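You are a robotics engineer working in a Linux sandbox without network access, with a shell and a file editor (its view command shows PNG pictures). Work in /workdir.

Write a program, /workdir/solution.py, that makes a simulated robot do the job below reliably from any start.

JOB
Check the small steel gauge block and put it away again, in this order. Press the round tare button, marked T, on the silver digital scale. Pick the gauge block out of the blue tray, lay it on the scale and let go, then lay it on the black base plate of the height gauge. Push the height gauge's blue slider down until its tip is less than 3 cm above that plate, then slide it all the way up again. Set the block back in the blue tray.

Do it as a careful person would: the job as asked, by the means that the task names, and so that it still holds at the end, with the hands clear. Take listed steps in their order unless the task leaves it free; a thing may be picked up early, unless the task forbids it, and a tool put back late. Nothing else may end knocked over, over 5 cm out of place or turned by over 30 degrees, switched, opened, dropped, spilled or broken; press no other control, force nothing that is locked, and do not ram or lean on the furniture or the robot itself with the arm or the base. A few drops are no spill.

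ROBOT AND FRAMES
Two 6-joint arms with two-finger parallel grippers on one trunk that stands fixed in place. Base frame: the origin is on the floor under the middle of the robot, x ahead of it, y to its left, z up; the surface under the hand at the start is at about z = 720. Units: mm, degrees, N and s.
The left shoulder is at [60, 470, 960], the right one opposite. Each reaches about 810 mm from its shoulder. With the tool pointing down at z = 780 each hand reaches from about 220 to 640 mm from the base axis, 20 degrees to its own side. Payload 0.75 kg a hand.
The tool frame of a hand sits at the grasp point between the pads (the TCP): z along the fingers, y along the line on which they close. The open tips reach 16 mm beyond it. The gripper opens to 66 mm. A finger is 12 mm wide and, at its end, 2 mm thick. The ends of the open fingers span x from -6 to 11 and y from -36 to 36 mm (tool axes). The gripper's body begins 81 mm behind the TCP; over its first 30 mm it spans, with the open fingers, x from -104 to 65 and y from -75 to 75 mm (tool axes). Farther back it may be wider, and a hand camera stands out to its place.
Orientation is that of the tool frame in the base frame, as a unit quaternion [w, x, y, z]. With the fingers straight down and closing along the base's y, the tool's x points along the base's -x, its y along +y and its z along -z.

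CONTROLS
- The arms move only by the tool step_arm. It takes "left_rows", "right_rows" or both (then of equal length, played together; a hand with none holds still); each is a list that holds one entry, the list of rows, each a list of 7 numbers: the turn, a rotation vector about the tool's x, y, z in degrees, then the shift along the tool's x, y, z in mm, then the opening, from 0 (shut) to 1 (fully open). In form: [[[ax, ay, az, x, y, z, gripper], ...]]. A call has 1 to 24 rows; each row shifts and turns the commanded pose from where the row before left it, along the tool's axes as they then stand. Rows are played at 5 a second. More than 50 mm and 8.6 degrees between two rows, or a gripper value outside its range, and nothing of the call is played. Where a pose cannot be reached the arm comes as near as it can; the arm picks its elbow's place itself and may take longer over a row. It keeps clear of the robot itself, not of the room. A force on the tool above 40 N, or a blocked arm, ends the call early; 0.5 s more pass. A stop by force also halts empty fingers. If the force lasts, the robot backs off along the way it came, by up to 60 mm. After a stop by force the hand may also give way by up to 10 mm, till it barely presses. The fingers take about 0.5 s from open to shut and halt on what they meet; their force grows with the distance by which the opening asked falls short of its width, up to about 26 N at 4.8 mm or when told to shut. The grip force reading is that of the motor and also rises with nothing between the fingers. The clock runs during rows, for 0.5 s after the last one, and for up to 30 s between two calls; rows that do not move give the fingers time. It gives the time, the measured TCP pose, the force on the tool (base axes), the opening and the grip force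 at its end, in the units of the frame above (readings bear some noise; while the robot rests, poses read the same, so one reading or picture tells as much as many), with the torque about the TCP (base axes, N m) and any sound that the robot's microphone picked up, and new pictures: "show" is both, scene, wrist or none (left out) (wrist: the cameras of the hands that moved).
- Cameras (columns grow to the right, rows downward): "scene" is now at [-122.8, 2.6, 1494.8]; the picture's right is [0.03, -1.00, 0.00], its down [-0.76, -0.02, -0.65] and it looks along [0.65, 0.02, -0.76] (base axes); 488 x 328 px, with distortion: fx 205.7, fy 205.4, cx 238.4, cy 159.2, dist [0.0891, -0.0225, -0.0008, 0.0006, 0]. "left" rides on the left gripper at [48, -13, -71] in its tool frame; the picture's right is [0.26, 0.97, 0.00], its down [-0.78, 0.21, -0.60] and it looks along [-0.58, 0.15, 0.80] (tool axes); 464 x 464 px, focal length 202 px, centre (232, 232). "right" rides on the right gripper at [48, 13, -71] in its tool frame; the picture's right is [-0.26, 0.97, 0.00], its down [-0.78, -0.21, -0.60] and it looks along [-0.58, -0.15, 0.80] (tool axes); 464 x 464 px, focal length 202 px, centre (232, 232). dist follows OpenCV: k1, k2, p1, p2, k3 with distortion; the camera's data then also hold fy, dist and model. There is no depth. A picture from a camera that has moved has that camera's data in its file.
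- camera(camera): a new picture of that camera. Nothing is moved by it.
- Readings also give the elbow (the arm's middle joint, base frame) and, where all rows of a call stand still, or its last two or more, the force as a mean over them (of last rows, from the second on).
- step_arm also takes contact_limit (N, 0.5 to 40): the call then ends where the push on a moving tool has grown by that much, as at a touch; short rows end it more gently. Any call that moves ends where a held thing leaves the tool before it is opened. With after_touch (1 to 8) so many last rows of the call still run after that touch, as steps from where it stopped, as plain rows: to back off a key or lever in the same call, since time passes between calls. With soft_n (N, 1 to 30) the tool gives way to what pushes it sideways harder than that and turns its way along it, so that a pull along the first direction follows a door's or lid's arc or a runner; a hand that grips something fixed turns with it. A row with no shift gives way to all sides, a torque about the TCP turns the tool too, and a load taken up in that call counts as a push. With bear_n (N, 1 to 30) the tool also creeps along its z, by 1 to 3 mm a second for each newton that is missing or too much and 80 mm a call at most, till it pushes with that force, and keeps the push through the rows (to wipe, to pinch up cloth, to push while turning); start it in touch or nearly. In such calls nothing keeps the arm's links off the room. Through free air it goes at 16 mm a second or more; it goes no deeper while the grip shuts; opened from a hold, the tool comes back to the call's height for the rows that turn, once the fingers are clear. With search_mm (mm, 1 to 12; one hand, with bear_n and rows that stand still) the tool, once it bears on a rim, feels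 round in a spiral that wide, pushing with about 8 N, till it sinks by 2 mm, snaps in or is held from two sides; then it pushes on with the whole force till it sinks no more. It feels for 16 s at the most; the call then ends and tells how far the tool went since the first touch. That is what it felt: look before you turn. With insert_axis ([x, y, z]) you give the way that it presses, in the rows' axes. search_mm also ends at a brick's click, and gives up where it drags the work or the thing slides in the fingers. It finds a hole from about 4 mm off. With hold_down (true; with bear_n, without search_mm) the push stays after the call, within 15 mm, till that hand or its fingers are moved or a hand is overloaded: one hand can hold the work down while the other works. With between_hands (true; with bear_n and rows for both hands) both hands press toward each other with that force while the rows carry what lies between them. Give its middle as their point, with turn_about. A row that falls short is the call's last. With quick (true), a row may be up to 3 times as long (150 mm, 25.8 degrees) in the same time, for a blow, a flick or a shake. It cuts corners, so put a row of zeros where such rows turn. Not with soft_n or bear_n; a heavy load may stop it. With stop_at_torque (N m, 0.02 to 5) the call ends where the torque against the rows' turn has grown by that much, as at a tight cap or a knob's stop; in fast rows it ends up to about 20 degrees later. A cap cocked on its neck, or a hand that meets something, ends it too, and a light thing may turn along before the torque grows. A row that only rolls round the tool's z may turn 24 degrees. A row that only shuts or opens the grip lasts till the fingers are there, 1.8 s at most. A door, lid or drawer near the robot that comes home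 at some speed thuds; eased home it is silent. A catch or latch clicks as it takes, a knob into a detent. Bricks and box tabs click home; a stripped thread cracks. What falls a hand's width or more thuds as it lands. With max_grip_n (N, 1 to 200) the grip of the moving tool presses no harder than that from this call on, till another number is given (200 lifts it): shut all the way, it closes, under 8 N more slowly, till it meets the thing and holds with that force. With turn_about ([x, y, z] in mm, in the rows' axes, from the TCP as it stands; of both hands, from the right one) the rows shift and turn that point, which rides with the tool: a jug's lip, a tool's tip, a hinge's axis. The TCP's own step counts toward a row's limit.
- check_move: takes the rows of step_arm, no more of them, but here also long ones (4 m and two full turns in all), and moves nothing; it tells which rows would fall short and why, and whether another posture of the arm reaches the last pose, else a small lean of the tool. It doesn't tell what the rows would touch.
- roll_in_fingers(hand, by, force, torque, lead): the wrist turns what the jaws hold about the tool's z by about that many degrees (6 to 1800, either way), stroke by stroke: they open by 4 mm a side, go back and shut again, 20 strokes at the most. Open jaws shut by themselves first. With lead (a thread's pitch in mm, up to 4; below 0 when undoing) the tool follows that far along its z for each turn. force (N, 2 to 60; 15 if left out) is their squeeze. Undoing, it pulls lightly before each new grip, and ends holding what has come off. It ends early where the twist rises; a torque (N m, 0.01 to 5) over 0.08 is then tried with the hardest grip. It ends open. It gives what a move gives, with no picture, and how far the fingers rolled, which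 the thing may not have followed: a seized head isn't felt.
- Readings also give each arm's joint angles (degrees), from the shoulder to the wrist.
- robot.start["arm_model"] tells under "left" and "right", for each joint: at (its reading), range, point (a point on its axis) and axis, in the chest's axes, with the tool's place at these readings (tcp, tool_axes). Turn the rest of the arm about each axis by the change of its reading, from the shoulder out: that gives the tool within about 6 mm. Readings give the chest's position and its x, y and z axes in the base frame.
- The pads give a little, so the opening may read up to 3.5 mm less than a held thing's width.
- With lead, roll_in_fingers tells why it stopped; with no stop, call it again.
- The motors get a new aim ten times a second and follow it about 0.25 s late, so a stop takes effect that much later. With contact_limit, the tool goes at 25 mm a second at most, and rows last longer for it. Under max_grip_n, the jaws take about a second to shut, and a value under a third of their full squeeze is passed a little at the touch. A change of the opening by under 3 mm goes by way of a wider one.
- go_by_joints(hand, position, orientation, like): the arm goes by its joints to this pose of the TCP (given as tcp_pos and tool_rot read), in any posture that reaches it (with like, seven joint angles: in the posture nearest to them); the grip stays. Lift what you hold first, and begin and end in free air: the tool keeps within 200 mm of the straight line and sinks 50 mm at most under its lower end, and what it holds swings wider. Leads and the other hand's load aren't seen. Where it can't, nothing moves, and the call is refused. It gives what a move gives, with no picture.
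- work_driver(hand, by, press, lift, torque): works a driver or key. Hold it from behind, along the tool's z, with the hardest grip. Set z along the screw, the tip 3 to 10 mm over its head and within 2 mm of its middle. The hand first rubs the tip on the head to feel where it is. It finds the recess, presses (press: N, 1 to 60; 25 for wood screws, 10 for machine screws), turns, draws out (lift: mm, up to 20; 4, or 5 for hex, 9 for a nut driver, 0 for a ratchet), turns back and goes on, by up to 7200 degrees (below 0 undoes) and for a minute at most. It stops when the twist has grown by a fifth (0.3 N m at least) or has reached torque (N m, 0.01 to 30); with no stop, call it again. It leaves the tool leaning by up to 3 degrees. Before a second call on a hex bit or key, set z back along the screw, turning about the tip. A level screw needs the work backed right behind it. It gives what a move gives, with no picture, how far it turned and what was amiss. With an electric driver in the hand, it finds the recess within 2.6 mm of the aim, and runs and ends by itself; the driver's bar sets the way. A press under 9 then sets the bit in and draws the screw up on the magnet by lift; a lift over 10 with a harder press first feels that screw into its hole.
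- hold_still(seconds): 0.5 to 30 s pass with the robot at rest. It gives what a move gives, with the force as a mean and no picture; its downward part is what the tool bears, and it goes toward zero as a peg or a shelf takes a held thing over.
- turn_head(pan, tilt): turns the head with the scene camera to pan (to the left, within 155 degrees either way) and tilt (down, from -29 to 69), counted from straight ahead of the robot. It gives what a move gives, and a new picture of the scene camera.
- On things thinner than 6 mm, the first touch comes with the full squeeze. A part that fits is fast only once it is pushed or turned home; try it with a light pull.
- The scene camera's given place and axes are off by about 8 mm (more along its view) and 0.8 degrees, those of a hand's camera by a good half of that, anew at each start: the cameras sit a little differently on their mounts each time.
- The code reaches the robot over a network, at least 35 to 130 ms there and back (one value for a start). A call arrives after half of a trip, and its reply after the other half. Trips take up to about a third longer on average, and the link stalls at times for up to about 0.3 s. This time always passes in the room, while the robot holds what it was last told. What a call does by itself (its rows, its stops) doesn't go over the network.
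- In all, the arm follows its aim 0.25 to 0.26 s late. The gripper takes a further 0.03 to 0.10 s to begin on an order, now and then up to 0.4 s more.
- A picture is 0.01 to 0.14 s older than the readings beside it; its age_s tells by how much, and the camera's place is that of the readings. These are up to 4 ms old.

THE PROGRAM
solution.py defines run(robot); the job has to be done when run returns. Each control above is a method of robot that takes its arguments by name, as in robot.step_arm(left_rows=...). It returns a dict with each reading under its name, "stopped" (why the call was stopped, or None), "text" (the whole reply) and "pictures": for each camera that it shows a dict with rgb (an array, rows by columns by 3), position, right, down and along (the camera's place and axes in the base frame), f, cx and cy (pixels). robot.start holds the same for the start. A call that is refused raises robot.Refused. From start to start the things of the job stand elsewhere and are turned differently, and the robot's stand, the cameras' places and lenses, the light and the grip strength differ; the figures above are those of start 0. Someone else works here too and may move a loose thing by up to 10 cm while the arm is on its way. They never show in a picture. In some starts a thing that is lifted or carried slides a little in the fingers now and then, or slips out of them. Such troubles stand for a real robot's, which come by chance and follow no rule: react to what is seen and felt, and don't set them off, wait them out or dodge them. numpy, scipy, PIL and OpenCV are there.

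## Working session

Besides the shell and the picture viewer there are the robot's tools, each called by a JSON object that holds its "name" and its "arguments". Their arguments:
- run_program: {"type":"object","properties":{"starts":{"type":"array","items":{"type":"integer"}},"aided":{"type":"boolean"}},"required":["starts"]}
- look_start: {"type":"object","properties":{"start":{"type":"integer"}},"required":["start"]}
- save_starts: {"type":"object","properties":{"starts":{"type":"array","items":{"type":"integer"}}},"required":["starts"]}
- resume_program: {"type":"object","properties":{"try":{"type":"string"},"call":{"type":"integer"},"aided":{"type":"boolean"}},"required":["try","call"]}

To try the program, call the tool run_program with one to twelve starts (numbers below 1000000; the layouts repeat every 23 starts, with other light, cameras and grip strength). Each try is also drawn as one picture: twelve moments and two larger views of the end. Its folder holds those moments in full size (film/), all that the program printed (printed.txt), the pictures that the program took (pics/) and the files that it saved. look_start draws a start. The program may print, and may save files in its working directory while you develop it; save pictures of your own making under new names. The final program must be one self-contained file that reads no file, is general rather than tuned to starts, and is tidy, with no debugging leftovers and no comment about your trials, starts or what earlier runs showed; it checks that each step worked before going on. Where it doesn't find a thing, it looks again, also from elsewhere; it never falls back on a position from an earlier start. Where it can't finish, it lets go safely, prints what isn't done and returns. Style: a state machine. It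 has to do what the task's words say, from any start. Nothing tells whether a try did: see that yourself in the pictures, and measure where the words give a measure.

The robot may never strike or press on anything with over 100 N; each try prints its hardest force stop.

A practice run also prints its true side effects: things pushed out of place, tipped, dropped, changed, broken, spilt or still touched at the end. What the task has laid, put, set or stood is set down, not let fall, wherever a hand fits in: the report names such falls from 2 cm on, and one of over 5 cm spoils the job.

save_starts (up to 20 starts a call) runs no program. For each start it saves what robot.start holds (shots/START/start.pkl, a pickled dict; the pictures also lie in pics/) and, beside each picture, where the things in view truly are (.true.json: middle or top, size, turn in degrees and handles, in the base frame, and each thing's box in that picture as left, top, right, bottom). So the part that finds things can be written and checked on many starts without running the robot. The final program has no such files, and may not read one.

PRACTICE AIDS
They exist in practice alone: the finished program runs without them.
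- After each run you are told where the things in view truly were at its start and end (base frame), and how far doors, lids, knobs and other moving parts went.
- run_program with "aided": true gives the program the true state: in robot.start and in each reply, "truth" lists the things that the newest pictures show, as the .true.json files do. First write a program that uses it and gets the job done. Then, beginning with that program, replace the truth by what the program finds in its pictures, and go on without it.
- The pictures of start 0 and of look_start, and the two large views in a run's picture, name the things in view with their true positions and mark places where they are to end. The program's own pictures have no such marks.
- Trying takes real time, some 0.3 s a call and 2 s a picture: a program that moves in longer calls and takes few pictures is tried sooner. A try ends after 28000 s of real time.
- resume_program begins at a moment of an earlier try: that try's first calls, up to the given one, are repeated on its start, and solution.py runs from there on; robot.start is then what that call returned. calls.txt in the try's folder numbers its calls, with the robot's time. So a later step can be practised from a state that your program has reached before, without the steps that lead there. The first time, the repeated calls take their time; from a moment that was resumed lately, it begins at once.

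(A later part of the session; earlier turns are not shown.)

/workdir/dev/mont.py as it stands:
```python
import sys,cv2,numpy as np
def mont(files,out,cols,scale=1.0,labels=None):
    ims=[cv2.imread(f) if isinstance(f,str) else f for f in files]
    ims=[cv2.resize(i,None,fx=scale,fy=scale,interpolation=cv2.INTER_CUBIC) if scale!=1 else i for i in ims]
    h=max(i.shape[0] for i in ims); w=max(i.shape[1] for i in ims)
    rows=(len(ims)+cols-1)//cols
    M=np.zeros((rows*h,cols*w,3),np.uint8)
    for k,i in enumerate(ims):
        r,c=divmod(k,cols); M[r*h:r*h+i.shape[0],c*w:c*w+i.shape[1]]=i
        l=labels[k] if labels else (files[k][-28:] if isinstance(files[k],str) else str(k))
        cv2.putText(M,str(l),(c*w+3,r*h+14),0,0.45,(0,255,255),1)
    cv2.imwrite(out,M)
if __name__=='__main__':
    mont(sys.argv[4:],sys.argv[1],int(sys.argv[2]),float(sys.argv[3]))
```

```bash
cd /workdir; grep -E 'tray|==|sink|carry' runs/026_start76/trace.txt | cut -c1-150; grep -A42 '== pick 2' runs/026_start76/trace.txt | cut -c1-150
```

```text
== find 0 call 0
  01ov OK tray 0.67 0.57 [304.7, 35.3, 720.0] -0.79 0.0 lv [0.0, 0.0, 0.0]  2.1s
== tare 1 call 5
  sink 2.1 miss [1.6, 1.0, 0.7]
== pick 2 call 20
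== seek_block 2 call 20
  07sv OK tray 0.7 0.56 [298.9, 47.7, 720.0] 2.46 0.0 lv [0.2, 1.8, 3.2]  1.4s
  08sb OK 0 0.72 0.75 [298.7, 49.2, 724.0] 3.33 0.0 lv [0.2, 1.8, 3.2] tray 9.5s
  carry 0.39 right 8 0 44.0
  09sv OK tray 0.7 0.61 [301.5, 50.0, 720.0] 2.65 0.0 lv [-0.2, 0.5, 4.1]  1.0s
  10fb OK 0 0.71 0.75 [301.9, 49.7, 724.0] 3.49 0.0 lv [-0.2, 0.5, 3.1] tray 0.4s
  11fb OK 0 0.76 0.75 [300.9, 48.5, 724.0] 2.53 0.0 lv [-0.1, 0.6, 4.0] tray 0.5s
  12fb OK 0 0.78 0.75 [300.1, 48.4, 724.0] 2.33 0.0 lv [0.1, 0.8, 4.4] tray 0.8s
  sink None miss [-0.3, -0.8, -0.3]
== lay 2 call 37
  sink 5.0 miss [0.1, 0.4, 0.4]
== check 2 call 54
== pick 3 call 57
  carry 4.25 right 36 1 59.0
  sink None miss [-1.2, -1.7, -1.8]
== lay 3 call 73
  sink 17.1 miss [0.1, -0.4, 4.6]
== check 3 call 92
== slide_down 4 call 95
== slide_up 5 call 117
== pick 6 call 136
  carry 1.7 right 30 1 59.0
  sink None miss [-0.6, -1.9, -2.8]
== lay 6 call 154
  35sv OK tray 0.67 0.52 [296.9, 47.2, 720.0] 1.28 0.0 lv [0.9, 3.6, 4.7]  0.9s
  36tr OK tray 0.47 0.34 [299.2, 47.4, 720.0] 1.99 0.0 lv [0.7, 3.6, 4.3]  0.7s
  sink 5.1 miss [1.2, 1.4, 1.0]
== check 6 call 169
  37sv OK tray 0.69 0.68 [284.6, 43.3, 720.0] 2.15 0.0 lv [0.8, 3.4, 4.2]  0.8s
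  38fb OK 0 0.71 0.63 [285.2, 48.6, 724.0] -0.28 0.0 lv [0.6, 3.4, 3.2] tray 0.2s
== clear 7 call 172
== pick 2 call 20
== seek_block 2 call 20
   #21 r 45.5 6 [300.8, 22.5, 890.0] miss [3.6, 0.2, 16.5] F [-8.7, -20.7, -1.8] w 0.0 21.3 j 36.2
   #22 r 46.4 1 [297.6, 22.6, 873.3] miss [0.4, 0.3, -0.2] F [-9.5, -20.6, -2.2] w 0.0 21.1 j 38.1
   #23 r 48.2 0 [296.6, 23.4, 873.3] miss  F [-8.8, -18.9, -0.6] w 65.7 0.0 j 38.1
   #24 r 48.9 0 [296.7, 23.5, 873.4] miss  F [-7.7, -17.8, -1.2] w 65.7 0.1 j 38.2
  07sv OK tray 0.7 0.56 [298.9, 47.7, 720.0] 2.46 0.0 lv [0.2, 1.8, 3.2]  1.4s
  08sb OK 0 0.72 0.75 [298.7, 49.2, 724.0] 3.33 0.0 lv [0.2, 1.8, 3.2] tray 9.5s
  carry 0.39 right 8 0 44.0
   #25 r 66.8 9 [285.4, 48.1, 872.7] miss [1.7, -0.2, -0.8] F [-9.9, -26.3, -2.9] w 65.7 0.2 j 46.2
   #26 r 67.6 0 [285.4, 48.3, 872.8] miss  F [-8.4, -24.2, -0.7] w 65.7 0.1 j 46.2
  09sv OK tray 0.7 0.61 [301.5, 50.0, 720.0] 2.65 0.0 lv [-0.2, 0.5, 4.1]  1.0s
  10fb OK 0 0.71 0.75 [301.9, 49.7, 724.0] 3.49 0.0 lv [-0.2, 0.5, 3.1] tray 0.4s
   #27 r 70.7 4 [303.6, 50.9, 796.1] miss [-1.3, 1.0, 3.3] F [-3.9, -8.5, 4.0] w 43.8 0.0 j 53.9
   #28 r 71.4 0 [303.7, 50.9, 796.0] miss  F [-3.5, -8.1, 4.1] w 43.8 0.0 j 53.9
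  11fb OK 0 0.76 0.75 [300.9, 48.5, 724.0] 2.53 0.0 lv [-0.1, 0.6, 4.0] tray 0.5s
   #29 r 73.2 2 [305.4, 51.6, 762.6] miss [1.5, 2.9, 1.9] F [2.1, 5.5, 4.5] w 43.8 0.2 j 57.2
   #30 r 74.1 1 [303.9, 47.7, 758.5] miss [0.0, -1.0, -2.2] F [1.9, 4.1, 3.7] w 43.8 0.1 j 57.2
   #31 r 74.9 0 [304.2, 47.4, 758.3] miss  F [2.2, 5.3, 3.1] w 43.8 0.0 j 57.2
  12fb OK 0 0.78 0.75 [300.1, 48.4, 724.0] 2.33 0.0 lv [0.1, 0.8, 4.4] tray 0.8s
   #32 r 76.7 1 [303.2, 46.5, 752.8] miss [0.1, -2.1, 0.1] F [-2.0, -6.9, 5.9] w 43.8 0.1 j 57.9
   #33 r 77.7 1 [303.8, 48.4, 749.3] miss [0.7, -0.2, 0.5] F [-1.9, -6.1, 5.3] w 43.8 0.1 j 58.2
   #34 r 78.6 1 [302.8, 47.8, 744.5] miss [-0.3, -0.8, -2.3] F [-8.9, -24.5, 4.6] w 43.8 0.1 j 59.0
  sink None miss [-0.3, -0.8, -0.3]
   #35 r 80.2 0 [302.8, 47.9, 744.3] miss  F [0.2, 0.0, 3.8] w 19.2 26.9 j 59.0
   #36 r 81.9 5 [298.7, 40.7, 777.6] miss [-4.1, -7.2, -27.4] F [-0.8, -0.1, -8.6] w 19.2 27.2 j 55.6
   #37 r 83.1 2 [301.3, 48.5, 805.1] miss [-1.5, 0.6, 0.1] F [0.3, 1.3, -8.6] w 19.2 27.0 j 53.1
== lay 2 call 37
   #38 r 85.9 10 [435.0, -133.2, 891.8] miss [1.2, 2.4, 4.3] F [13.6, 13.0, -4.2] w 19.2 27.1 j 27.9
   #39 r 86.7 0 [434.9, -133.3, 891.9] miss  F [13.1, 12.7, -4.7] w 19.2 27.4 j 27.9
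  13sv OK scale 0.73 0.37 [415.1, -132.1, 720.0] 2.6 0.0 lv [0.3, 3.2, 2.9]  1.1s
   #40 r 89.3 4 [439.5, -127.6, 831.4] miss [4.2, 1.6, 21.1] F [3.5, 2.7, 5.8] w 19.2 26.7 j 32.8
   #41 r 90.3 1 [434.3, -130.7, 809.2] miss [-1.0, -1.5, -1.1] F [-1.2, -2.1, 4.6] w 19.2 27.3 j 35.3
   #42 r 91.0 0 [434.2, -130.7, 809.1] miss  F [-1.2, -1.5, 4.5] w 19.2 26.8 j 35.3
  14tr OK scale 0.69 0.23 [417.3, -132.5, 720.0] 2.88 0.0 lv [0.2, 2.8, 1.2]  0.8s
   #43 r 93.1 2 [433.8, -129.8, 769.3] miss [-3.6, -0.2, -3.0] F [-11.4, -10.4, 4.4] w 19.2 26.8 j 39.9
   #44 r 94.0 1 [437.5, -129.2, 771.3] miss [0.1, 0.4, -1.0] F [-12.0, -11.3, 3.0] w 19.2 27.8 j 39.9
   #45 r 95.0 1 [437.8, -129.0, 766.8] miss [0.4, 0.6, 1.5] F [-10.6, -9.4, 4.6] w 19.2 27.5 j 40.5
   #46 r 96.0 1 [441.2, -129.2, 764.7] miss [3.8, 0.4, 2.2] F [-1.2, -1.1, 4.2] w 19.2 27.2 j 40.8
   #47 r 96.9 1 [438.3, -128.5, 761.2] miss [0.9, 1.1, -0.3] F [-3.9, -3.6, 3.8] w 19.2 26.7 j 41.2
   #48 r 97.9 1 [437.7, -129.2, 759.4] miss [0.3, 0.4, 0.7] F [3.0, 3.6, 5.4] w 19.2 27.2 j 41.3
   #49 r 98.8 1 [437.4, -129.3, 758.8] miss [-0.0, 0.3, 1.9] F [0.1, -0.3, 6.8] w 19.2 26.6 j 41.4
   #50 r 99.8 1 [437.5, -129.2, 758.7] miss [0.1, 0.4, 2.4] F [-1.5, -1.4, 10.3] w 19.2 26.8 j 41.4
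```

```bash
cd /workdir; grep -A32 '== lay 6' runs/026_start76/trace.txt | cut -c1-150; ls runs/026_start76/film; grep -B30 '== check 3' runs/026_start76/trace.txt | cut -c1-150
```

```text
== lay 6 call 154
   #155 r 262.1 8 [296.1, -12.4, 867.1] miss [2.6, 2.8, 8.1] F [9.1, 15.4, -6.7] w 34.1 26.8 j 23.7
   #156 r 262.9 0 [295.9, -12.6, 867.1] miss  F [7.3, 15.7, -5.7] w 34.1 26.3 j 23.7
  35sv OK tray 0.67 0.52 [296.9, 47.2, 720.0] 1.28 0.0 lv [0.9, 3.6, 4.7]  0.9s
   #157 r 265.3 4 [298.3, 44.4, 811.2] miss [1.4, -0.9, 15.9] F [-8.9, -17.1, 3.7] w 34.1 26.9 j 38.2
   #158 r 266.3 1 [296.4, 46.0, 796.6] miss [-0.5, 0.7, 1.3] F [-6.7, -14.0, 3.8] w 34.1 27.2 j 40.2
   #159 r 267.0 0 [296.3, 46.2, 796.7] miss  F [-4.4, -10.6, 4.5] w 34.1 26.8 j 40.3
  36tr OK tray 0.47 0.34 [299.2, 47.4, 720.0] 1.99 0.0 lv [0.7, 3.6, 4.3]  0.7s
   #160 r 268.9 2 [297.2, 45.7, 756.2] miss [-2.0, 0.2, -1.2] F [-7.7, -12.5, 7.0] w 34.1 26.6 j 45.3
   #161 r 269.9 1 [299.1, 45.5, 750.0] miss [-0.1, 0.0, -0.2] F [-7.4, -13.1, 7.1] w 34.1 26.6 j 46.1
   #162 r 270.9 1 [299.6, 45.8, 746.8] miss [0.4, 0.3, 0.1] F [-8.4, -12.6, 6.8] w 34.1 27.3 j 46.6
   #163 r 271.8 1 [299.9, 46.4, 745.3] miss [0.7, 0.9, 1.0] F [-4.6, -8.1, 6.9] w 34.1 26.9 j 46.8
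   #164 r 272.8 1 [300.4, 46.9, 744.5] miss [1.2, 1.4, 1.7] F [-1.7, -4.4, 5.4] w 34.1 27.4 j 47.0
   #165 r 273.7 1 [300.4, 46.9, 744.4] miss [1.2, 1.4, 2.4] F [-2.4, -6.3, 7.0] w 34.1 26.8 j 47.0
  sink 5.1 miss [1.2, 1.4, 1.0]
   #166 r 274.7 1 [300.2, 46.7, 744.4] miss [-0.2, -0.2, -8.1] F [1.9, 4.5, -0.8] w 34.1 27.8 j 47.0
   #167 r 276.2 0 [301.0, 45.0, 744.3] miss  F [-1.5, -0.3, -0.8] w 58.9 0.0 j 46.9
   #168 r 277.4 2 [298.5, 42.1, 779.9] miss [-2.5, -2.9, -14.4] F [7.8, 15.0, -9.3] w 59.0 0.0 j 42.1
   #169 r 278.4 1 [299.7, 44.5, 793.9] miss [-1.3, -0.5, -0.4] F [8.3, 16.4, -8.4] w 59.0 0.1 j 40.5
== check 6 call 169
   #170 r 279.7 3 [299.1, -18.1, 864.3] miss [0.1, 1.7, 2.4] F [8.4, 14.2, -7.1] w 59.0 0.1 j 24.1
   #171 r 281.3 0 [298.6, -19.0, 864.2] miss  F [7.4, 14.5, -5.9] w 66.0 0.0 j 24.0
   #172 r 282.0 0 [298.5, -19.2, 864.2] miss  F [6.8, 13.5, -6.8] w 66.0 0.0 j 24.0
  37sv OK tray 0.69 0.68 [284.6, 43.3, 720.0] 2.15 0.0 lv [0.8, 3.4, 4.2]  0.8s
  38fb OK 0 0.71 0.63 [285.2, 48.6, 724.0] -0.28 0.0 lv [0.6, 3.4, 3.2] tray 0.2s
== clear 7 call 172
   #173 r 286.7 14 [327.2, -474.3, 1123.3] miss [-2.8, -4.3, 3.3] F [-10.3, 1.6, -9.8] w 66.0 0.1 j -18.9
00_0s.png
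01_27s.png
02_43s.png
03_73s.png
04_91s.png
05_108s.png
06_123s.png
07_148s.png
08_175s.png
09_208s.png
10_249s.png
11_287s.png
   #68 r 134.6 1 [439.0, -135.3, 767.3] miss [0.9, -0.5, -0.1] F [-0.2, -0.6, 4.7] w 59.2 0.2 j 51.1
   #69 r 135.6 1 [438.6, -135.9, 763.4] miss [0.5, -1.1, -0.5] F [-0.2, -1.4, 5.7] w 59.2 0.1 j 51.5
   #70 r 136.5 1 [436.9, -136.5, 758.7] miss [-1.2, -1.7, -2.2] F [-12.8, -7.1, 5.1] w 59.2 0.0 j 52.1
  sink None miss [-1.2, -1.7, -1.8]
   #71 r 138.1 0 [437.1, -136.2, 758.7] miss  F [-16.3, -10.1, 5.6] w 33.9 26.9 j 52.1
   #72 r 139.6 4 [433.2, -137.8, 785.7] miss [-3.9, -1.6, -19.3] F [14.6, 7.4, -9.6] w 33.9 27.0 j 49.3
   #73 r 140.8 2 [436.2, -136.2, 805.8] miss [-0.9, 0.0, 0.8] F [18.9, 11.0, -8.3] w 33.9 26.9 j 46.6
== lay 3 call 73
   #74 r 144.4 12 [389.3, 38.9, 898.3] miss [0.9, -2.7, 10.7] F [-6.8, -14.7, -3.1] w 33.9 26.4 j 32.9
   #75 r 145.2 0 [389.4, 39.0, 898.6] miss  F [-6.8, -14.0, -1.7] w 33.9 26.8 j 32.9
  21sv OK gauge 0.57 0.4 [488.5, 155.7, 720.0] 2.34 1.05 lv [0.4, 2.9, 5.9]  0.7s
   #76 r 147.4 4 [428.4, 103.6, 838.7] miss [0.7, 2.0, 6.0] F [-14.2, -23.8, 1.9] w 33.9 26.8 j 53.6
   #77 r 148.4 1 [427.1, 103.9, 835.5] miss [-0.6, 2.3, 2.8] F [-5.1, -7.4, 3.4] w 33.9 26.5 j 53.9
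   #78 r 149.1 0 [427.1, 103.8, 835.2] miss  F [-5.3, -8.0, 3.8] w 33.9 27.2 j 53.9
  22tr OK gauge 0.47 0.29 [492.1, 151.8, 720.0] 2.18 1.05 lv [0.4, 3.1, 4.8]  0.9s
   #79 r 151.2 2 [431.8, 99.7, 797.4] miss [0.6, 1.9, 2.7] F [2.6, 4.6, 3.8] w 33.9 26.8 j 57.1
   #80 r 152.2 1 [431.2, 97.7, 791.5] miss [-0.0, -0.1, 0.1] F [1.2, 3.2, 4.0] w 33.9 26.8 j 57.4
   #81 r 153.1 1 [431.1, 96.7, 785.7] miss [-0.1, -1.1, -0.4] F [-3.6, -5.6, 6.1] w 33.9 26.8 j 58.0
   #82 r 154.1 1 [431.6, 97.0, 785.5] miss [0.4, -0.8, 2.3] F [-10.4, -15.9, 8.0] w 33.9 26.9 j 58.1
   #83 r 155.0 1 [432.9, 99.3, 785.7] miss [1.7, 1.5, 2.7] F [-5.9, -9.4, 8.7] w 33.9 26.7 j 58.5
   #84 r 156.0 1 [433.2, 99.6, 785.7] miss [2.0, 1.8, 2.5] F [-2.1, -1.8, 7.3] w 33.9 27.3 j 58.5
   #85 r 156.9 1 [433.2, 99.6, 785.6] miss [2.0, 1.8, 2.4] F [10.9, 17.2, 6.5] w 33.9 27.1 j 58.5
   #86 r 157.9 1 [432.7, 99.0, 785.5] miss [1.5, 1.2, 2.4] F [14.1, 22.9, 6.0] w 33.9 26.9 j 58.3
   #87 r 158.9 1 [432.1, 98.6, 785.4] miss [0.9, 0.8, 2.4] F [7.0, 10.6, 7.3] w 33.9 26.5 j 58.3
   #88 r 159.8 1 [431.3, 97.4, 785.3] miss [0.1, -0.4, 2.4] F [-0.5, -4.0, 9.6] w 33.9 27.3 j 58.2
  sink 17.1 miss [0.1, -0.4, 4.6]
   #89 r 160.8 1 [427.9, 93.3, 785.0] miss [-3.4, -4.1, -20.4] F [14.1, 20.6, -0.4] w 33.9 26.7 j 57.8
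   #90 r 162.3 0 [428.2, 90.2, 782.9] miss  F [7.9, 8.9, 1.5] w 58.7 0.1 j 57.7
   #91 r 163.5 2 [421.9, 86.3, 808.3] miss [-6.3, -3.9, -24.6] F [9.2, 15.4, -8.7] w 59.1 0.1 j 54.6
   #92 r 164.6 2 [425.4, 89.3, 828.9] miss [-2.8, -0.9, -4.0] F [0.6, 1.4, -8.0] w 59.1 0.0 j 52.9
== check 3 call 92
```

```bash
cd /workdir; R=runs/026_start76; python dev/mont.py /workdir/v/m.jpg 3 0.6 $R/35sv.jpg $R/36tr.jpg $R/38fb.jpg
```

```text
(no output)
```

View /workdir/v/m.jpg

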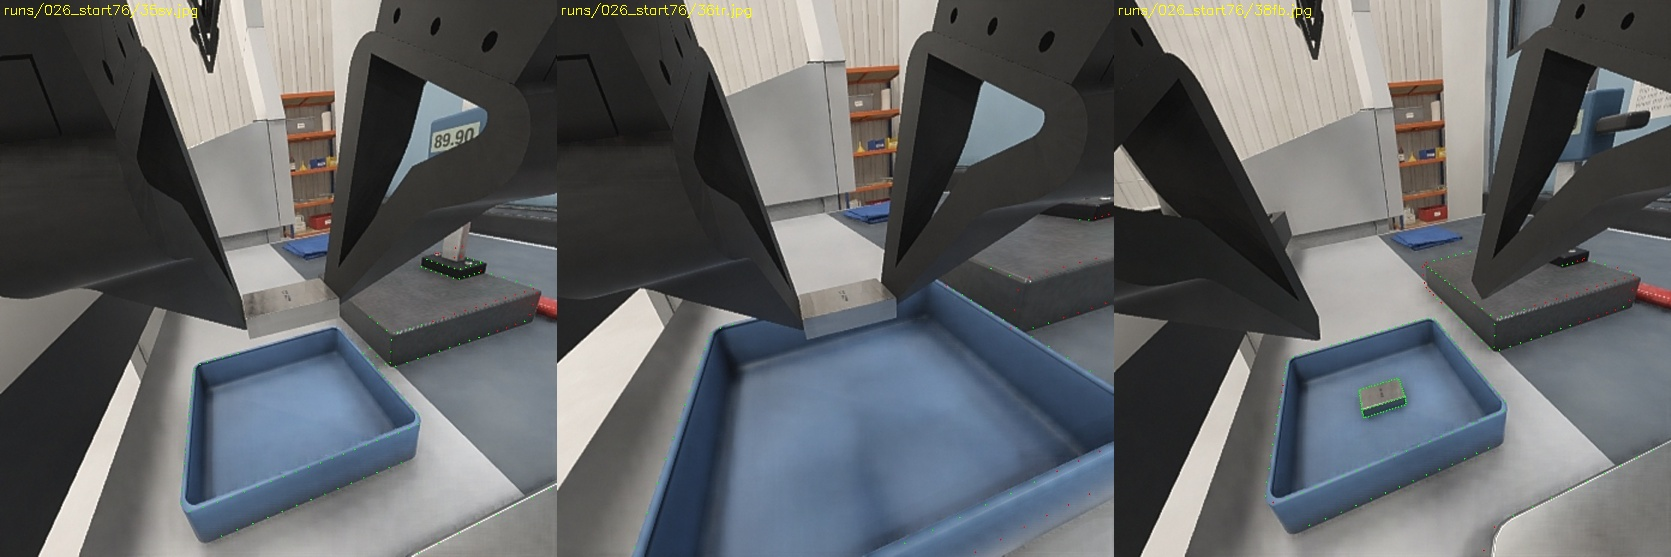

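{"name": "run_program", "arguments": {"starts": [82,83,84,85,86,87,88,89,90,91,92,93]}}

```text
start 82: the program ran to its end; ended at 318 s after 190 calls; force stops 0; side effects: none; picture: runs/027_start82/film.png
truly, at the start (base frame, mm): digital scale tare button middle [384.0, 94.0, 739.0], slid to -0.0 (shut 0.0, open 2.0); gauge block middle [350.0, 329.0, 728.0], turned -90.0 degrees; digital scale pan top [488.0, 149.0, 738.0], turned -90.0 degrees; height gauge plate top [518.0, 429.0, 760.0], turned -90.0 degrees; gauge slider middle [605.0, 426.0, 908.0], slid to 1.5 (shut 0.0, open 90.0); parts tray top [350.0, 329.0, 724.0], turned 0.0 degrees
truly, at the end (base frame, mm): gauge block middle [328.0, 329.0, 728.0], turned 91.0 degrees; digital scale pan top [488.0, 149.0, 738.0], turned -90.0 degrees; height gauge plate top [518.0, 429.0, 760.0], turned -90.0 degrees; gauge slider middle [605.0, 426.0, 909.0], slid to 0.1 (shut 0.0, open 90.0); parts tray top [350.0, 329.0, 724.0], turned 0.0 degrees; parts tray middle [350.0, 329.0, 737.0], turned 0.0 degrees; height gauge middle [545.0, 429.0, 858.0], turned -90.0 degrees
truly, parts that move: digital scale tare button slides from 0 (shut) to 2 (open) mm: -0 at the start, -0 to 2 on the way, -0 at the end; gauge slider slides from 0 (shut) to 90 (open) mm: 1.5 at the start, -0 to 80.9 on the way, 0.1 at the end
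Could not slide the slider up: the slider is still 3 mm down.
The job is done.

start 83: the program ran to its end; ended at 283 s after 163 calls; force stops 0; side effects: none; picture: runs/027_start83/film.png
truly, at the start (base frame, mm): digital scale tare button middle [245.0, -156.0, 739.0], slid to -0.0 (shut 0.0, open 2.0); gauge block middle [387.0, 34.0, 728.0], turned -135.0 degrees; digital scale pan top [358.0, -191.0, 738.0], turned -135.0 degrees; height gauge plate top [577.0, -14.0, 760.0], turned -135.0 degrees; gauge slider middle [636.0, -78.0, 908.0], slid to 1.5 (shut 0.0, open 90.0); parts tray top [387.0, 34.0, 724.0], turned -45.0 degrees; aluminium blank middle [398.0, -380.0, 732.0], turned -132.0 degrees; parts tray middle [387.0, 34.0, 737.0], turned -45.0 degrees; digital scale middle [345.0, -178.0, 729.0], turned -135.0 degrees; chip brush middle [575.0, -238.0, 728.0], turned -129.0 degrees; milled part middle [317.0, -546.0, 732.0], turned -139.0 degrees; sanding block middle [668.0, -371.0, 735.0], turned -127.0 degrees
truly, at the end (base frame, mm): digital scale tare button middle [245.0, -156.0, 739.0], slid to -0.0 (shut 0.0, open 2.0); gauge block middle [368.0, 73.0, 728.0], turned 23.0 degrees; digital scale pan top [358.0, -191.0, 738.0], turned -135.0 degrees; height gauge plate top [577.0, -14.0, 760.0], turned -135.0 degrees; gauge slider middle [636.0, -78.0, 909.0], slid to 0.0 (shut 0.0, open 90.0); parts tray top [387.0, 34.0, 724.0], turned -45.0 degrees; milled part middle [317.0, -546.0, 732.0], turned -139.0 degrees; aluminium blank middle [398.0, -380.0, 732.0], turned -132.0 degrees
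truly, parts that move: digital scale tare button slides from 0 (shut) to 2 (open) mm: -0 at the start, -0 to 2 on the way, -0 at the end; gauge slider slides from 0 (shut) to 90 (open) mm: 1.5 at the start, -0 to 78.5 on the way, 0 at the end
The job is done.

start 84: the program ran to its end; ended at 283 s after 169 calls; force stops 0; side effects: none; picture: runs/027_start84/film.png
truly, at the start (base frame, mm): digital scale tare button middle [384.0, -34.0, 739.0], slid to -0.0 (shut 0.0, open 2.0); gauge block middle [350.0, 201.0, 728.0], turned -90.0 degrees; digital scale pan top [488.0, 21.0, 738.0], turned -90.0 degrees; height gauge plate top [518.0, 301.0, 760.0], turned -90.0 degrees; gauge slider middle [605.0, 298.0, 908.0], slid to 1.5 (shut 0.0, open 90.0); parts tray top [350.0, 201.0, 724.0], turned 0.0 degrees; digital scale middle [470.0, 21.0, 729.0], turned -90.0 degrees; parts tray middle [350.0, 201.0, 737.0], turned 0.0 degrees
truly, at the end (base frame, mm): digital scale tare button middle [384.0, -34.0, 739.0], slid to -0.0 (shut 0.0, open 2.0); gauge block middle [351.0, 201.0, 728.0], turned -91.0 degrees; digital scale pan top [488.0, 21.0, 738.0], turned -90.0 degrees; height gauge plate top [518.0, 301.0, 760.0], turned -90.0 degrees; gauge slider middle [605.0, 298.0, 909.0], slid to 0.1 (shut 0.0, open 90.0); parts tray top [350.0, 201.0, 724.0], turned 0.0 degrees
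truly, parts that move: digital scale tare button slides from 0 (shut) to 2 (open) mm: -0 at the start, -0 to 2 on the way, -0 at the end; gauge slider slides from 0 (shut) to 90 (open) mm: 1.5 at the start, -0 to 74.4 on the way, 0.1 at the end
The job is done.

start 85: the program ran to its end; ended at 313 s after 171 calls; force stops 0; side effects: none; picture: runs/027_start85/film.png
truly, at the start (base frame, mm): digital scale tare button middle [250.0, -151.0, 739.0], slid to -0.0 (shut 0.0, open 2.0); gauge block middle [392.0, 39.0, 728.0], turned -135.0 degrees; digital scale pan top [363.0, -186.0, 738.0], turned -135.0 degrees; height gauge plate top [582.0, -9.0, 760.0], turned -135.0 degrees; gauge slider middle [641.0, -73.0, 908.0], slid to 1.5 (shut 0.0, open 90.0); parts tray top [392.0, 39.0, 724.0], turned -45.0 degrees; digital scale middle [350.0, -173.0, 729.0], turned -135.0 degrees; parts tray middle [392.0, 39.0, 737.0], turned -45.0 degrees; aluminium blank middle [403.0, -375.0, 732.0], turned -132.0 degrees; chip brush middle [580.0, -233.0, 728.0], turned -129.0 degrees
truly, at the end (base frame, mm): digital scale tare button middle [251.0, -151.0, 739.0], slid to -0.0 (shut 0.0, open 2.0); gauge block middle [391.0, 39.0, 728.0], turned -136.0 degrees; digital scale pan top [364.0, -186.0, 738.0], turned -135.0 degrees; height gauge plate top [582.0, -9.0, 760.0], turned -135.0 degrees; gauge slider middle [641.0, -73.0, 909.0], slid to 0.0 (shut 0.0, open 90.0); parts tray top [392.0, 39.0, 724.0], turned -45.0 degrees; milled part middle [322.0, -541.0, 732.0], turned -139.0 degrees; aluminium blank middle [403.0, -375.0, 732.0], turned -132.0 degrees
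truly, parts that move: digital scale tare button slides from 0 (shut) to 2 (open) mm: -0 at the start, -0 to 2 on the way, -0 at the end; gauge slider slides from 0 (shut) to 90 (open) mm: 1.5 at the start, -0 to 74.2 on the way, 0 at the end
The job is done.

start 86: the program ran to its end; ended at 299 s after 161 calls; force stops 0; side effects: none; picture: runs/027_start86/film.png
truly, at the start (base frame, mm): digital scale tare button middle [334.0, -166.0, 739.0], slid to -0.0 (shut 0.0, open 2.0); gauge block middle [300.0, 69.0, 728.0], turned -90.0 degrees; digital scale pan top [438.0, -111.0, 738.0], turned -90.0 degrees; height gauge plate top [468.0, 169.0, 760.0], turned -90.0 degrees; gauge slider middle [555.0, 166.0, 908.0], slid to 1.5 (shut 0.0, open 90.0); parts tray top [300.0, 69.0, 724.0], turned 0.0 degrees; parts tray middle [300.0, 69.0, 737.0], turned 0.0 degrees; digital scale middle [420.0, -111.0, 729.0], turned -90.0 degrees; height gauge middle [495.0, 169.0, 858.0], turned -90.0 degrees
truly, at the end (base frame, mm): digital scale tare button middle [334.0, -166.0, 739.0], slid to -0.0 (shut 0.0, open 2.0); gauge block middle [298.0, 71.0, 728.0], turned -90.0 degrees; digital scale pan top [438.0, -111.0, 738.0], turned -90.0 degrees; height gauge plate top [468.0, 169.0, 760.0], turned -90.0 degrees; gauge slider middle [555.0, 166.0, 909.0], slid to 0.0 (shut 0.0, open 90.0); parts tray top [300.0, 69.0, 724.0], turned 0.0 degrees; wiping cloth middle [505.0, 580.0, 730.0], turned -87.0 degrees
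truly, parts that move: digital scale tare button slides from 0 (shut) to 2 (open) mm: -0 at the start, -0 to 2 on the way, -0 at the end; gauge slider slides from 0 (shut) to 90 (open) mm: 1.5 at the start, -0 to 78.2 on the way, 0 at the end
The job is done.

start 87: the program ran to its end; ended at 286 s after 158 calls; force stops 0; side effects: none; picture: runs/027_start87/film.png
truly, at the start (base frame, mm): digital scale tare button middle [384.0, -141.0, 739.0], slid to -0.0 (shut 0.0, open 2.0); gauge block middle [350.0, 94.0, 728.0], turned -90.0 degrees; digital scale pan top [488.0, -86.0, 738.0], turned -90.0 degrees; height gauge plate top [518.0, 194.0, 760.0], turned -90.0 degrees; gauge slider middle [605.0, 191.0, 908.0], slid to 1.5 (shut 0.0, open 90.0); parts tray top [350.0, 94.0, 724.0], turned 0.0 degrees; parts tray middle [350.0, 94.0, 737.0], turned 0.0 degrees; digital scale middle [470.0, -86.0, 729.0], turned -90.0 degrees; height gauge middle [545.0, 194.0, 858.0], turned -90.0 degrees
truly, at the end (base frame, mm): digital scale tare button middle [384.0, -141.0, 739.0], slid to -0.0 (shut 0.0, open 2.0); gauge block middle [342.0, 96.0, 728.0], turned -91.0 degrees; digital scale pan top [488.0, -86.0, 738.0], turned -90.0 degrees; height gauge plate top [518.0, 194.0, 760.0], turned -90.0 degrees; gauge slider middle [605.0, 191.0, 909.0], slid to 0.0 (shut 0.0, open 90.0); parts tray top [350.0, 94.0, 724.0], turned 0.0 degrees
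truly, parts that move: digital scale tare button slides from 0 (shut) to 2 (open) mm: -0 at the start, -0 to 2 on the way, -0 at the end; gauge slider slides from 0 (shut) to 90 (open) mm: 1.5 at the start, -0 to 74.2 on the way, 0 at the end
The job is done.

start 88: the program ran to its end; ended at 305 s after 171 calls; force stops 0; side effects: none; picture: runs/027_start88/film.png
truly, at the start (base frame, mm): digital scale tare button middle [384.0, 35.0, 739.0], slid to -0.0 (shut 0.0, open 2.0); gauge block middle [350.0, 270.0, 728.0], turned -90.0 degrees; digital scale pan top [488.0, 90.0, 738.0], turned -90.0 degrees; height gauge plate top [518.0, 370.0, 760.0], turned -90.0 degrees; gauge slider middle [605.0, 367.0, 908.0], slid to 1.5 (shut 0.0, open 90.0); parts tray top [350.0, 270.0, 724.0], turned 0.0 degrees; digital scale middle [470.0, 90.0, 729.0], turned -90.0 degrees; height gauge middle [545.0, 370.0, 858.0], turned -90.0 degrees; parts tray middle [350.0, 270.0, 737.0], turned 0.0 degrees
truly, at the end (base frame, mm): gauge block middle [351.0, 269.0, 728.0], turned -88.0 degrees; digital scale pan top [488.0, 90.0, 738.0], turned -90.0 degrees; height gauge plate top [519.0, 371.0, 760.0], turned -89.0 degrees; gauge slider middle [606.0, 369.0, 909.0], slid to 0.1 (shut 0.0, open 90.0); parts tray top [350.0, 270.0, 724.0], turned 0.0 degrees; parts tray middle [350.0, 270.0, 737.0], turned 0.0 degrees; height gauge middle [546.0, 372.0, 858.0], turned -89.0 degrees
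truly, parts that move: digital scale tare button slides from 0 (shut) to 2 (open) mm: -0 at the start, -0 to 2 on the way, -0 at the end; gauge slider slides from 0 (shut) to 90 (open) mm: 1.5 at the start, -0 to 75.5 on the way, 0.1 at the end
Could not pick up the block: the block has moved.
The job is done.

start 89: the program ran to its end; ended at 273 s after 162 calls; force stops 0; side effects: none; picture: runs/027_start89/film.png
truly, at the start (base frame, mm): digital scale tare button middle [324.0, -35.0, 739.0], slid to -0.0 (shut 0.0, open 2.0); gauge block middle [290.0, 200.0, 728.0], turned -90.0 degrees; digital scale pan top [428.0, 20.0, 738.0], turned -90.0 degrees; height gauge plate top [458.0, 300.0, 760.0], turned -90.0 degrees; gauge slider middle [545.0, 297.0, 908.0], slid to 1.5 (shut 0.0, open 90.0); parts tray top [290.0, 200.0, 724.0], turned 0.0 degrees; digital scale middle [410.0, 20.0, 729.0], turned -90.0 degrees; parts tray middle [290.0, 200.0, 737.0], turned 0.0 degrees
truly, at the end (base frame, mm): gauge block middle [286.0, 202.0, 728.0], turned -90.0 degrees; digital scale pan top [428.0, 20.0, 738.0], turned -90.0 degrees; height gauge plate top [458.0, 300.0, 760.0], turned -90.0 degrees; gauge slider middle [545.0, 297.0, 909.0], slid to 0.1 (shut 0.0, open 90.0); parts tray top [290.0, 200.0, 724.0], turned 0.0 degrees; height gauge middle [485.0, 300.0, 858.0], turned -90.0 degrees
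truly, parts that move: digital scale tare button slides from 0 (shut) to 2 (open) mm: -0 at the start, -0 to 2 on the way, -0 at the end; gauge slider slides from 0 (shut) to 90 (open) mm: 1.5 at the start, -0 to 75.5 on the way, 0.1 at the end
The job is done.

start 90: the program ran to its end; ended at 324 s after 187 calls; force stops 0; side effects: none; picture: runs/027_start90/film.png
truly, at the start (base frame, mm): digital scale tare button middle [375.0, -35.0, 739.0], slid to -0.0 (shut 0.0, open 2.0); gauge block middle [341.0, 200.0, 728.0], turned -90.0 degrees; digital scale pan top [479.0, 20.0, 738.0], turned -90.0 degrees; height gauge plate top [509.0, 300.0, 760.0], turned -90.0 degrees; gauge slider middle [596.0, 297.0, 908.0], slid to 1.5 (shut 0.0, open 90.0); parts tray top [341.0, 200.0, 724.0], turned 0.0 degrees; parts tray middle [341.0, 200.0, 737.0], turned 0.0 degrees; digital scale middle [461.0, 20.0, 729.0], turned -90.0 degrees; height gauge middle [536.0, 300.0, 858.0], turned -90.0 degrees
truly, at the end (base frame, mm): gauge block middle [342.0, 202.0, 728.0], turned -90.0 degrees; digital scale pan top [479.0, 20.0, 738.0], turned -90.0 degrees; height gauge plate top [509.0, 300.0, 760.0], turned -90.0 degrees; gauge slider middle [596.0, 297.0, 909.0], slid to 0.1 (shut 0.0, open 90.0); parts tray top [341.0, 200.0, 724.0], turned 0.0 degrees; wiping cloth middle [505.0, 580.0, 730.0], turned -87.0 degrees
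truly, parts that move: digital scale tare button slides from 0 (shut) to 2 (open) mm: -0 at the start, -0 to 2 on the way, -0 at the end; gauge slider slides from 0 (shut) to 90 (open) mm: 1.5 at the start, -0 to 73.8 on the way, 0.1 at the end
Could not pick up the block: the block slipped out of the fingers.
The job is done.

start 91: the program ran to its end; ended at 268 s after 154 calls; force stops 0; side effects: none; picture: runs/027_start91/film.png
truly, at the start (base frame, mm): digital scale tare button middle [334.0, -85.0, 739.0], slid to -0.0 (shut 0.0, open 2.0); gauge block middle [300.0, 150.0, 728.0], turned -90.0 degrees; digital scale pan top [438.0, -30.0, 738.0], turned -90.0 degrees; height gauge plate top [468.0, 250.0, 760.0], turned -90.0 degrees; gauge slider middle [555.0, 247.0, 908.0], slid to 1.5 (shut 0.0, open 90.0); parts tray top [300.0, 150.0, 724.0], turned 0.0 degrees; height gauge middle [495.0, 250.0, 858.0], turned -90.0 degrees; digital scale middle [420.0, -30.0, 729.0], turned -90.0 degrees; parts tray middle [300.0, 150.0, 737.0], turned 0.0 degrees
truly, at the end (base frame, mm): digital scale tare button middle [334.0, -85.0, 739.0], slid to -0.0 (shut 0.0, open 2.0); gauge block middle [302.0, 156.0, 728.0], turned -90.0 degrees; digital scale pan top [438.0, -30.0, 738.0], turned -90.0 degrees; height gauge plate top [468.0, 250.0, 760.0], turned -90.0 degrees; gauge slider middle [555.0, 247.0, 909.0], slid to 0.1 (shut 0.0, open 90.0); parts tray top [300.0, 150.0, 724.0], turned 0.0 degrees
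truly, parts that move: digital scale tare button slides from 0 (shut) to 2 (open) mm: -0 at the start, -0 to 2 on the way, -0 at the end; gauge slider slides from 0 (shut) to 90 (open) mm: 1.5 at the start, -0 to 75 on the way, 0.1 at the end
The job is done.

start 92: the program ran to its end; ended at 275 s after 158 calls; force stops 0; side effects: none; picture: runs/027_start92/film.png
truly, at the start (base frame, mm): digital scale tare button middle [432.0, -85.0, 739.0], slid to -0.0 (shut 0.0, open 2.0); gauge block middle [398.0, 150.0, 728.0], turned -90.0 degrees; digital scale pan top [536.0, -30.0, 738.0], turned -90.0 degrees; height gauge plate top [566.0, 250.0, 760.0], turned -90.0 degrees; gauge slider middle [653.0, 247.0, 908.0], slid to 1.5 (shut 0.0, open 90.0); parts tray top [398.0, 150.0, 724.0], turned 0.0 degrees; parts tray middle [398.0, 150.0, 737.0], turned 0.0 degrees; height gauge middle [593.0, 250.0, 858.0], turned -90.0 degrees; digital scale middle [518.0, -30.0, 729.0], turned -90.0 degrees
truly, at the end (base frame, mm): gauge block middle [402.0, 151.0, 728.0], turned -91.0 degrees; digital scale pan top [536.0, -30.0, 738.0], turned -90.0 degrees; height gauge plate top [566.0, 250.0, 760.0], turned -90.0 degrees; gauge slider middle [653.0, 247.0, 909.0], slid to 0.0 (shut 0.0, open 90.0); parts tray top [398.0, 150.0, 724.0], turned 0.0 degrees
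truly, parts that move: digital scale tare button slides from 0 (shut) to 2 (open) mm: -0 at the start, -0 to 2 on the way, -0 at the end; gauge slider slides from 0 (shut) to 90 (open) mm: 1.5 at the start, -0 to 76.8 on the way, 0 at the end
The job is done.

start 93: the program ran to its end; ended at 281 s after 156 calls; force stops 0; side effects: none; picture: runs/027_start93/film.png
truly, at the start (base frame, mm): digital scale tare button middle [334.0, -150.0, 739.0], slid to -0.0 (shut 0.0, open 2.0); gauge block middle [300.0, 85.0, 728.0], turned -90.0 degrees; digital scale pan top [438.0, -95.0, 738.0], turned -90.0 degrees; height gauge plate top [468.0, 185.0, 760.0], turned -90.0 degrees; gauge slider middle [555.0, 182.0, 908.0], slid to 1.5 (shut 0.0, open 90.0); parts tray top [300.0, 85.0, 724.0], turned 0.0 degrees; digital scale middle [420.0, -95.0, 729.0], turned -90.0 degrees; parts tray middle [300.0, 85.0, 737.0], turned 0.0 degrees; height gauge middle [495.0, 185.0, 858.0], turned -90.0 degrees
truly, at the end (base frame, mm): digital scale tare button middle [334.0, -150.0, 739.0], slid to -0.0 (shut 0.0, open 2.0); gauge block middle [293.0, 86.0, 728.0], turned -90.0 degrees; digital scale pan top [438.0, -95.0, 738.0], turned -90.0 degrees; height gauge plate top [468.0, 185.0, 760.0], turned -90.0 degrees; gauge slider middle [555.0, 182.0, 909.0], slid to 0.1 (shut 0.0, open 90.0); parts tray top [300.0, 85.0, 724.0], turned 0.0 degrees; wiping cloth middle [505.0, 580.0, 730.0], turned -87.0 degrees
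truly, parts that move: digital scale tare button slides from 0 (shut) to 2 (open) mm: -0 at the start, -0 to 2 on the way, -0 at the end; gauge slider slides from 0 (shut) to 90 (open) mm: 1.5 at the start, -0 to 73.5 on the way, 0.1 at the end
The job is done.
```

```bash
cd /workdir; python dev/sum.py 027; grep -A62 '== pick 6' runs/027_start83/trace.txt | cut -c1-150
```

```text
027_start82 318s |find |tare s-2 |pick |seek s-1n |lay s+1 |check |pick s+1n |lay s-0 |check |DN |UP !!the slider is still 3 mm down!! |UP |pick s-1n |lay s+1 |check |clear
027_start83 282s |find |tare s+0 |pick |seek s-2n |lay s+1 |check |pick s+0n |lay s+1 |check |DN |UP |pick s-2n |lay s+4 |check |clear
027_start84 283s |find |tare s+1 |pick |seek s-2n |lay s+1 |check |pick s-1n |lay s+1 |check |DN |UP |pick s+0n |lay s+1 |check |clear
027_start85 313s |find 03ov.43 |tare s+1 |pick |seek s+1n |lay s+1 |check |pick s-2n |lay s+2 |check |DN 29sl.44 |UP |pick s+1n |lay s+2 |check |clear
027_start86 299s |find 03ov.41 04ov.39 |tare s-2 |pick |seek s-0n |lay F34 s+0 |check |pick s+0n |lay s+1 |check |DN |UP |pick s+1n |lay s+1 |check |clear
027_start87 286s |find |tare s+0 |pick |seek s-0n |lay F35 s+0 |check |pick s+0n |lay s+1 |check |DN |UP |pick s-0n |lay s+1 |check |clear
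027_start88 305s |find |tare s-1 |pick |seek s-1n |lay s+0 |check |pick s-1n |lay s-0 |check |DN |UP |pick 34fb.41 !!the block has moved!! |pick s-2n |lay s+2 |check |clear
027_start89 273s |find 03ov.44 |tare s+1 |pick |seek s-0n |lay s-0 |check |pick s-1n |lay s+1 |check |DN |UP |pick s+1n |lay s-0 |check |clear
027_start90 324s |find |tare s+2 |pick |seek s-1n |lay s+1 |check |pick s-0n |lay s-0 |check |DN |UP |pick s-1n !!the block slipped out of the fingers!! |pick |seek s+1n |lay s+1 |check |clear
027_start91 268s |find 03ov.44 |tare s+2 |pick |seek s-0n |lay s+3 |check |pick s-3n |lay s+2 |check |DN |UP |pick s-0n |lay 36tr.44 s+4 |check |clear
027_start92 275s |find |tare s+0 |pick |seek s-1n |lay F39 s+1 |check |pick s+0n |lay s+4 |check |DN |UP |pick s+0n |lay s-0 |check |clear
027_start93 281s |find 03ov.43 |tare s+1 |pick |seek s-2n |lay s-0 |check |pick s-3n |lay s+3 |check |DN |UP |pick s+0n |lay s-1 |check |clear
== pick 6 call 128
  carry 5.25 right 36 2 44.0
   #129 r 233.8 15 [503.4, -80.8, 890.3] miss [-1.3, 0.4, 2.7] F [14.1, 17.1, -3.8] w 66.0 0.0 j 32.7
   #130 r 234.6 0 [503.4, -81.0, 890.3] miss  F [13.6, 15.9, -4.0] w 66.0 0.0 j 32.7
  31sv OK gauge 0.59 0.59 [612.3, -58.7, 720.0] -48.46 0.21 lv [0.7, -3.6, 9.7]  1.8s
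  32fb OK 0 0.78 0.58 [572.2, -53.1, 760.0] -162.01 0.0 lv [0.6, -3.4, 7.8] gauge 0.2s
   #131 r 238.3 4 [568.0, -53.9, 847.7] miss [-1.1, 0.2, 17.3] F [-18.6, -18.4, 0.4] w 43.9 0.1 j 50.7
   #132 r 239.2 1 [569.9, -53.5, 830.8] miss [0.8, 0.6, 0.4] F [-19.3, -19.9, 1.7] w 43.9 0.0 j 53.4
   #133 r 240.0 0 [570.0, -53.4, 830.9] miss  F [-17.9, -17.1, 2.1] w 43.9 0.1 j 53.4
  33fb OK 0 0.78 0.58 [567.5, -45.4, 760.0] -161.32 0.0 lv [0.6, -3.3, 7.8] gauge 0.9s
   #134 r 242.1 2 [566.5, -48.4, 798.0] miss [2.1, -1.9, -0.4] F [-16.2, -16.2, 4.6] w 43.9 0.0 j 56.8
   #135 r 243.1 1 [566.1, -43.9, 799.2] miss [1.7, 2.6, 0.8] F [7.8, 5.3, 2.9] w 43.9 0.1 j 56.7
   #136 r 244.1 1 [562.5, -45.6, 795.0] miss [-1.9, 0.9, -3.4] F [3.5, 3.1, 2.3] w 43.9 0.1 j 56.8
   #137 r 244.8 0 [562.5, -45.7, 794.9] miss  F [1.7, 3.3, 1.1] w 43.9 0.1 j 56.8
  34fb OK 0 0.72 0.75 [567.7, -46.7, 760.0] -161.66 0.0 lv [0.7, -3.2, 7.4] gauge 0.7s
   #138 r 246.6 1 [564.6, -47.1, 793.0] miss [0.0, 0.7, 4.5] F [2.2, 3.3, 3.4] w 43.9 0.0 j 56.7
   #139 r 247.5 1 [563.8, -49.1, 787.7] miss [-0.8, -1.3, -0.0] F [-8.7, -8.3, 5.4] w 43.9 0.1 j 57.2
   #140 r 248.5 1 [563.8, -49.2, 783.8] miss [-0.8, -1.4, -1.3] F [-18.6, -17.8, 4.6] w 43.9 0.1 j 57.8
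   #141 r 249.4 1 [564.6, -48.1, 780.7] miss [0.0, -0.3, -0.6] F [-17.3, -17.4, 6.2] w 43.9 0.0 j 58.3
  sink None miss [0.0, -0.3, -1.7]
   #142 r 251.0 0 [565.9, -46.5, 781.4] miss  F [-0.6, 0.1, 2.4] w 19.0 27.2 j 58.3
   #143 r 252.4 3 [562.1, -50.4, 789.6] miss [-3.8, -3.9, -26.8] F [12.0, 11.5, -9.5] w 19.0 27.1 j 57.2
   #144 r 253.6 2 [565.0, -48.3, 812.6] miss [-0.9, -1.8, -3.8] F [-2.5, -3.9, -8.9] w 19.0 27.5 j 55.1
== lay 6 call 144
   #145 r 257.5 14 [414.0, -5.7, 877.8] miss [2.8, 1.5, 26.2] F [-17.7, -16.5, 0.6] w 18.7 27.6 j 45.1
   #146 r 258.7 2 [411.0, -7.2, 852.8] miss [-0.2, -0.0, 1.2] F [-13.7, -11.6, 2.4] w 18.7 26.6 j 47.8
   #147 r 259.5 0 [411.0, -7.1, 852.8] miss  F [-12.8, -11.7, 2.3] w 18.7 27.5 j 47.8
  35sv OK tray 0.69 0.46 [396.7, 32.7, 720.0] -44.98 0.0 lv [0.4, -5.1, -4.7]  0.7s
   #148 r 261.8 4 [378.5, 72.7, 795.2] miss [1.3, 1.7, -2.2] F [-21.1, -22.6, 3.9] w 18.7 27.2 j 62.0
   #149 r 262.5 0 [378.5, 72.7, 795.2] miss  F [-19.6, -22.1, 3.8] w 18.7 26.8 j 62.0
  36tr OK tray 0.6 0.22 [398.4, 26.8, 720.0] -44.17 0.0 lv [0.4, -5.1, -5.3]  0.3s
   #150 r 264.1 2 [377.5, 68.2, 763.4] miss [-0.7, 3.3, 4.0] F [5.1, 6.0, 3.6] w 18.7 26.7 j 63.9
   #151 r 265.0 1 [376.5, 63.4, 755.4] miss [-1.7, -1.5, -4.0] F [7.7, 9.5, 1.7] w 18.7 27.0 j 63.8
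   #152 r 266.0 1 [377.4, 63.2, 750.1] miss [-0.8, -1.7, -0.3] F [-18.3, -21.0, 5.9] w 18.7 26.8 j 64.7
   #153 r 266.9 1 [380.5, 66.1, 749.7] miss [2.3, 1.2, 2.1] F [7.4, 7.8, 2.5] w 18.7 26.9 j 65.2
   #154 r 267.9 1 [380.7, 65.9, 749.0] miss [2.5, 1.0, 1.8] F [-4.8, -4.9, 4.2] w 18.7 27.0 j 65.1
   #155 r 268.9 1 [379.5, 65.1, 749.2] miss [1.3, 0.2, 2.7] F [-9.7, -12.1, 7.5] w 18.7 27.2 j 65.2
  sink 6.6 miss [1.3, 0.2, 3.8]
   #156 r 269.9 1 [378.3, 63.7, 749.1] miss [-1.2, -1.4, -9.7] F [-0.1, 0.3, 1.0] w 18.7 27.4 j 65.1
   #157 r 271.4 0 [375.4, 62.7, 748.2] miss  F [11.4, 13.0, -1.2] w 44.0 0.0 j 65.1
   #158 r 272.6 2 [373.5, 60.5, 781.3] miss [-1.9, -2.2, -16.9] F [11.7, 14.1, -8.3] w 44.0 0.1 j 61.3
   #159 r 273.6 1 [375.1, 62.0, 800.2] miss [-0.3, -0.7, 2.0] F [15.3, 16.9, -7.5] w 44.0 0.0 j 59.2
== check 6 call 159
   #160 r 274.9 3 [406.5, -2.8, 863.7] miss [-0.6, 3.2, 2.4] F [19.1, 18.4, -5.1] w 44.0 0.1 j 47.6
   #161 r 276.5 0 [405.3, -4.2, 864.2] miss  F [14.4, 14.7, -5.0] w 66.1 0.1 j 47.3
   #162 r 277.3 0 [405.4, -4.3, 864.3] miss  F [14.2, 12.7, -4.7] w 66.1 0.0 j 47.2
  37sv OK tray 0.67 0.53 [393.0, 31.8, 720.0] -44.72 0.0 lv [-1.1, -4.4, -1.9]  0.8s
  38fb OK 0 0.77 0.75 [374.0, 67.6, 724.0] -66.27 0.0 lv [-1.3, -4.5, -4.8] tray 0.2s
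== clear 7 call 162
   #163 r 282.5 17 [327.0, -476.4, 1117.3] miss [-3.0, -6.4, -2.7] F [-2.3, 0.6, -10.3] w 66.1 0.0 j -13.6
```

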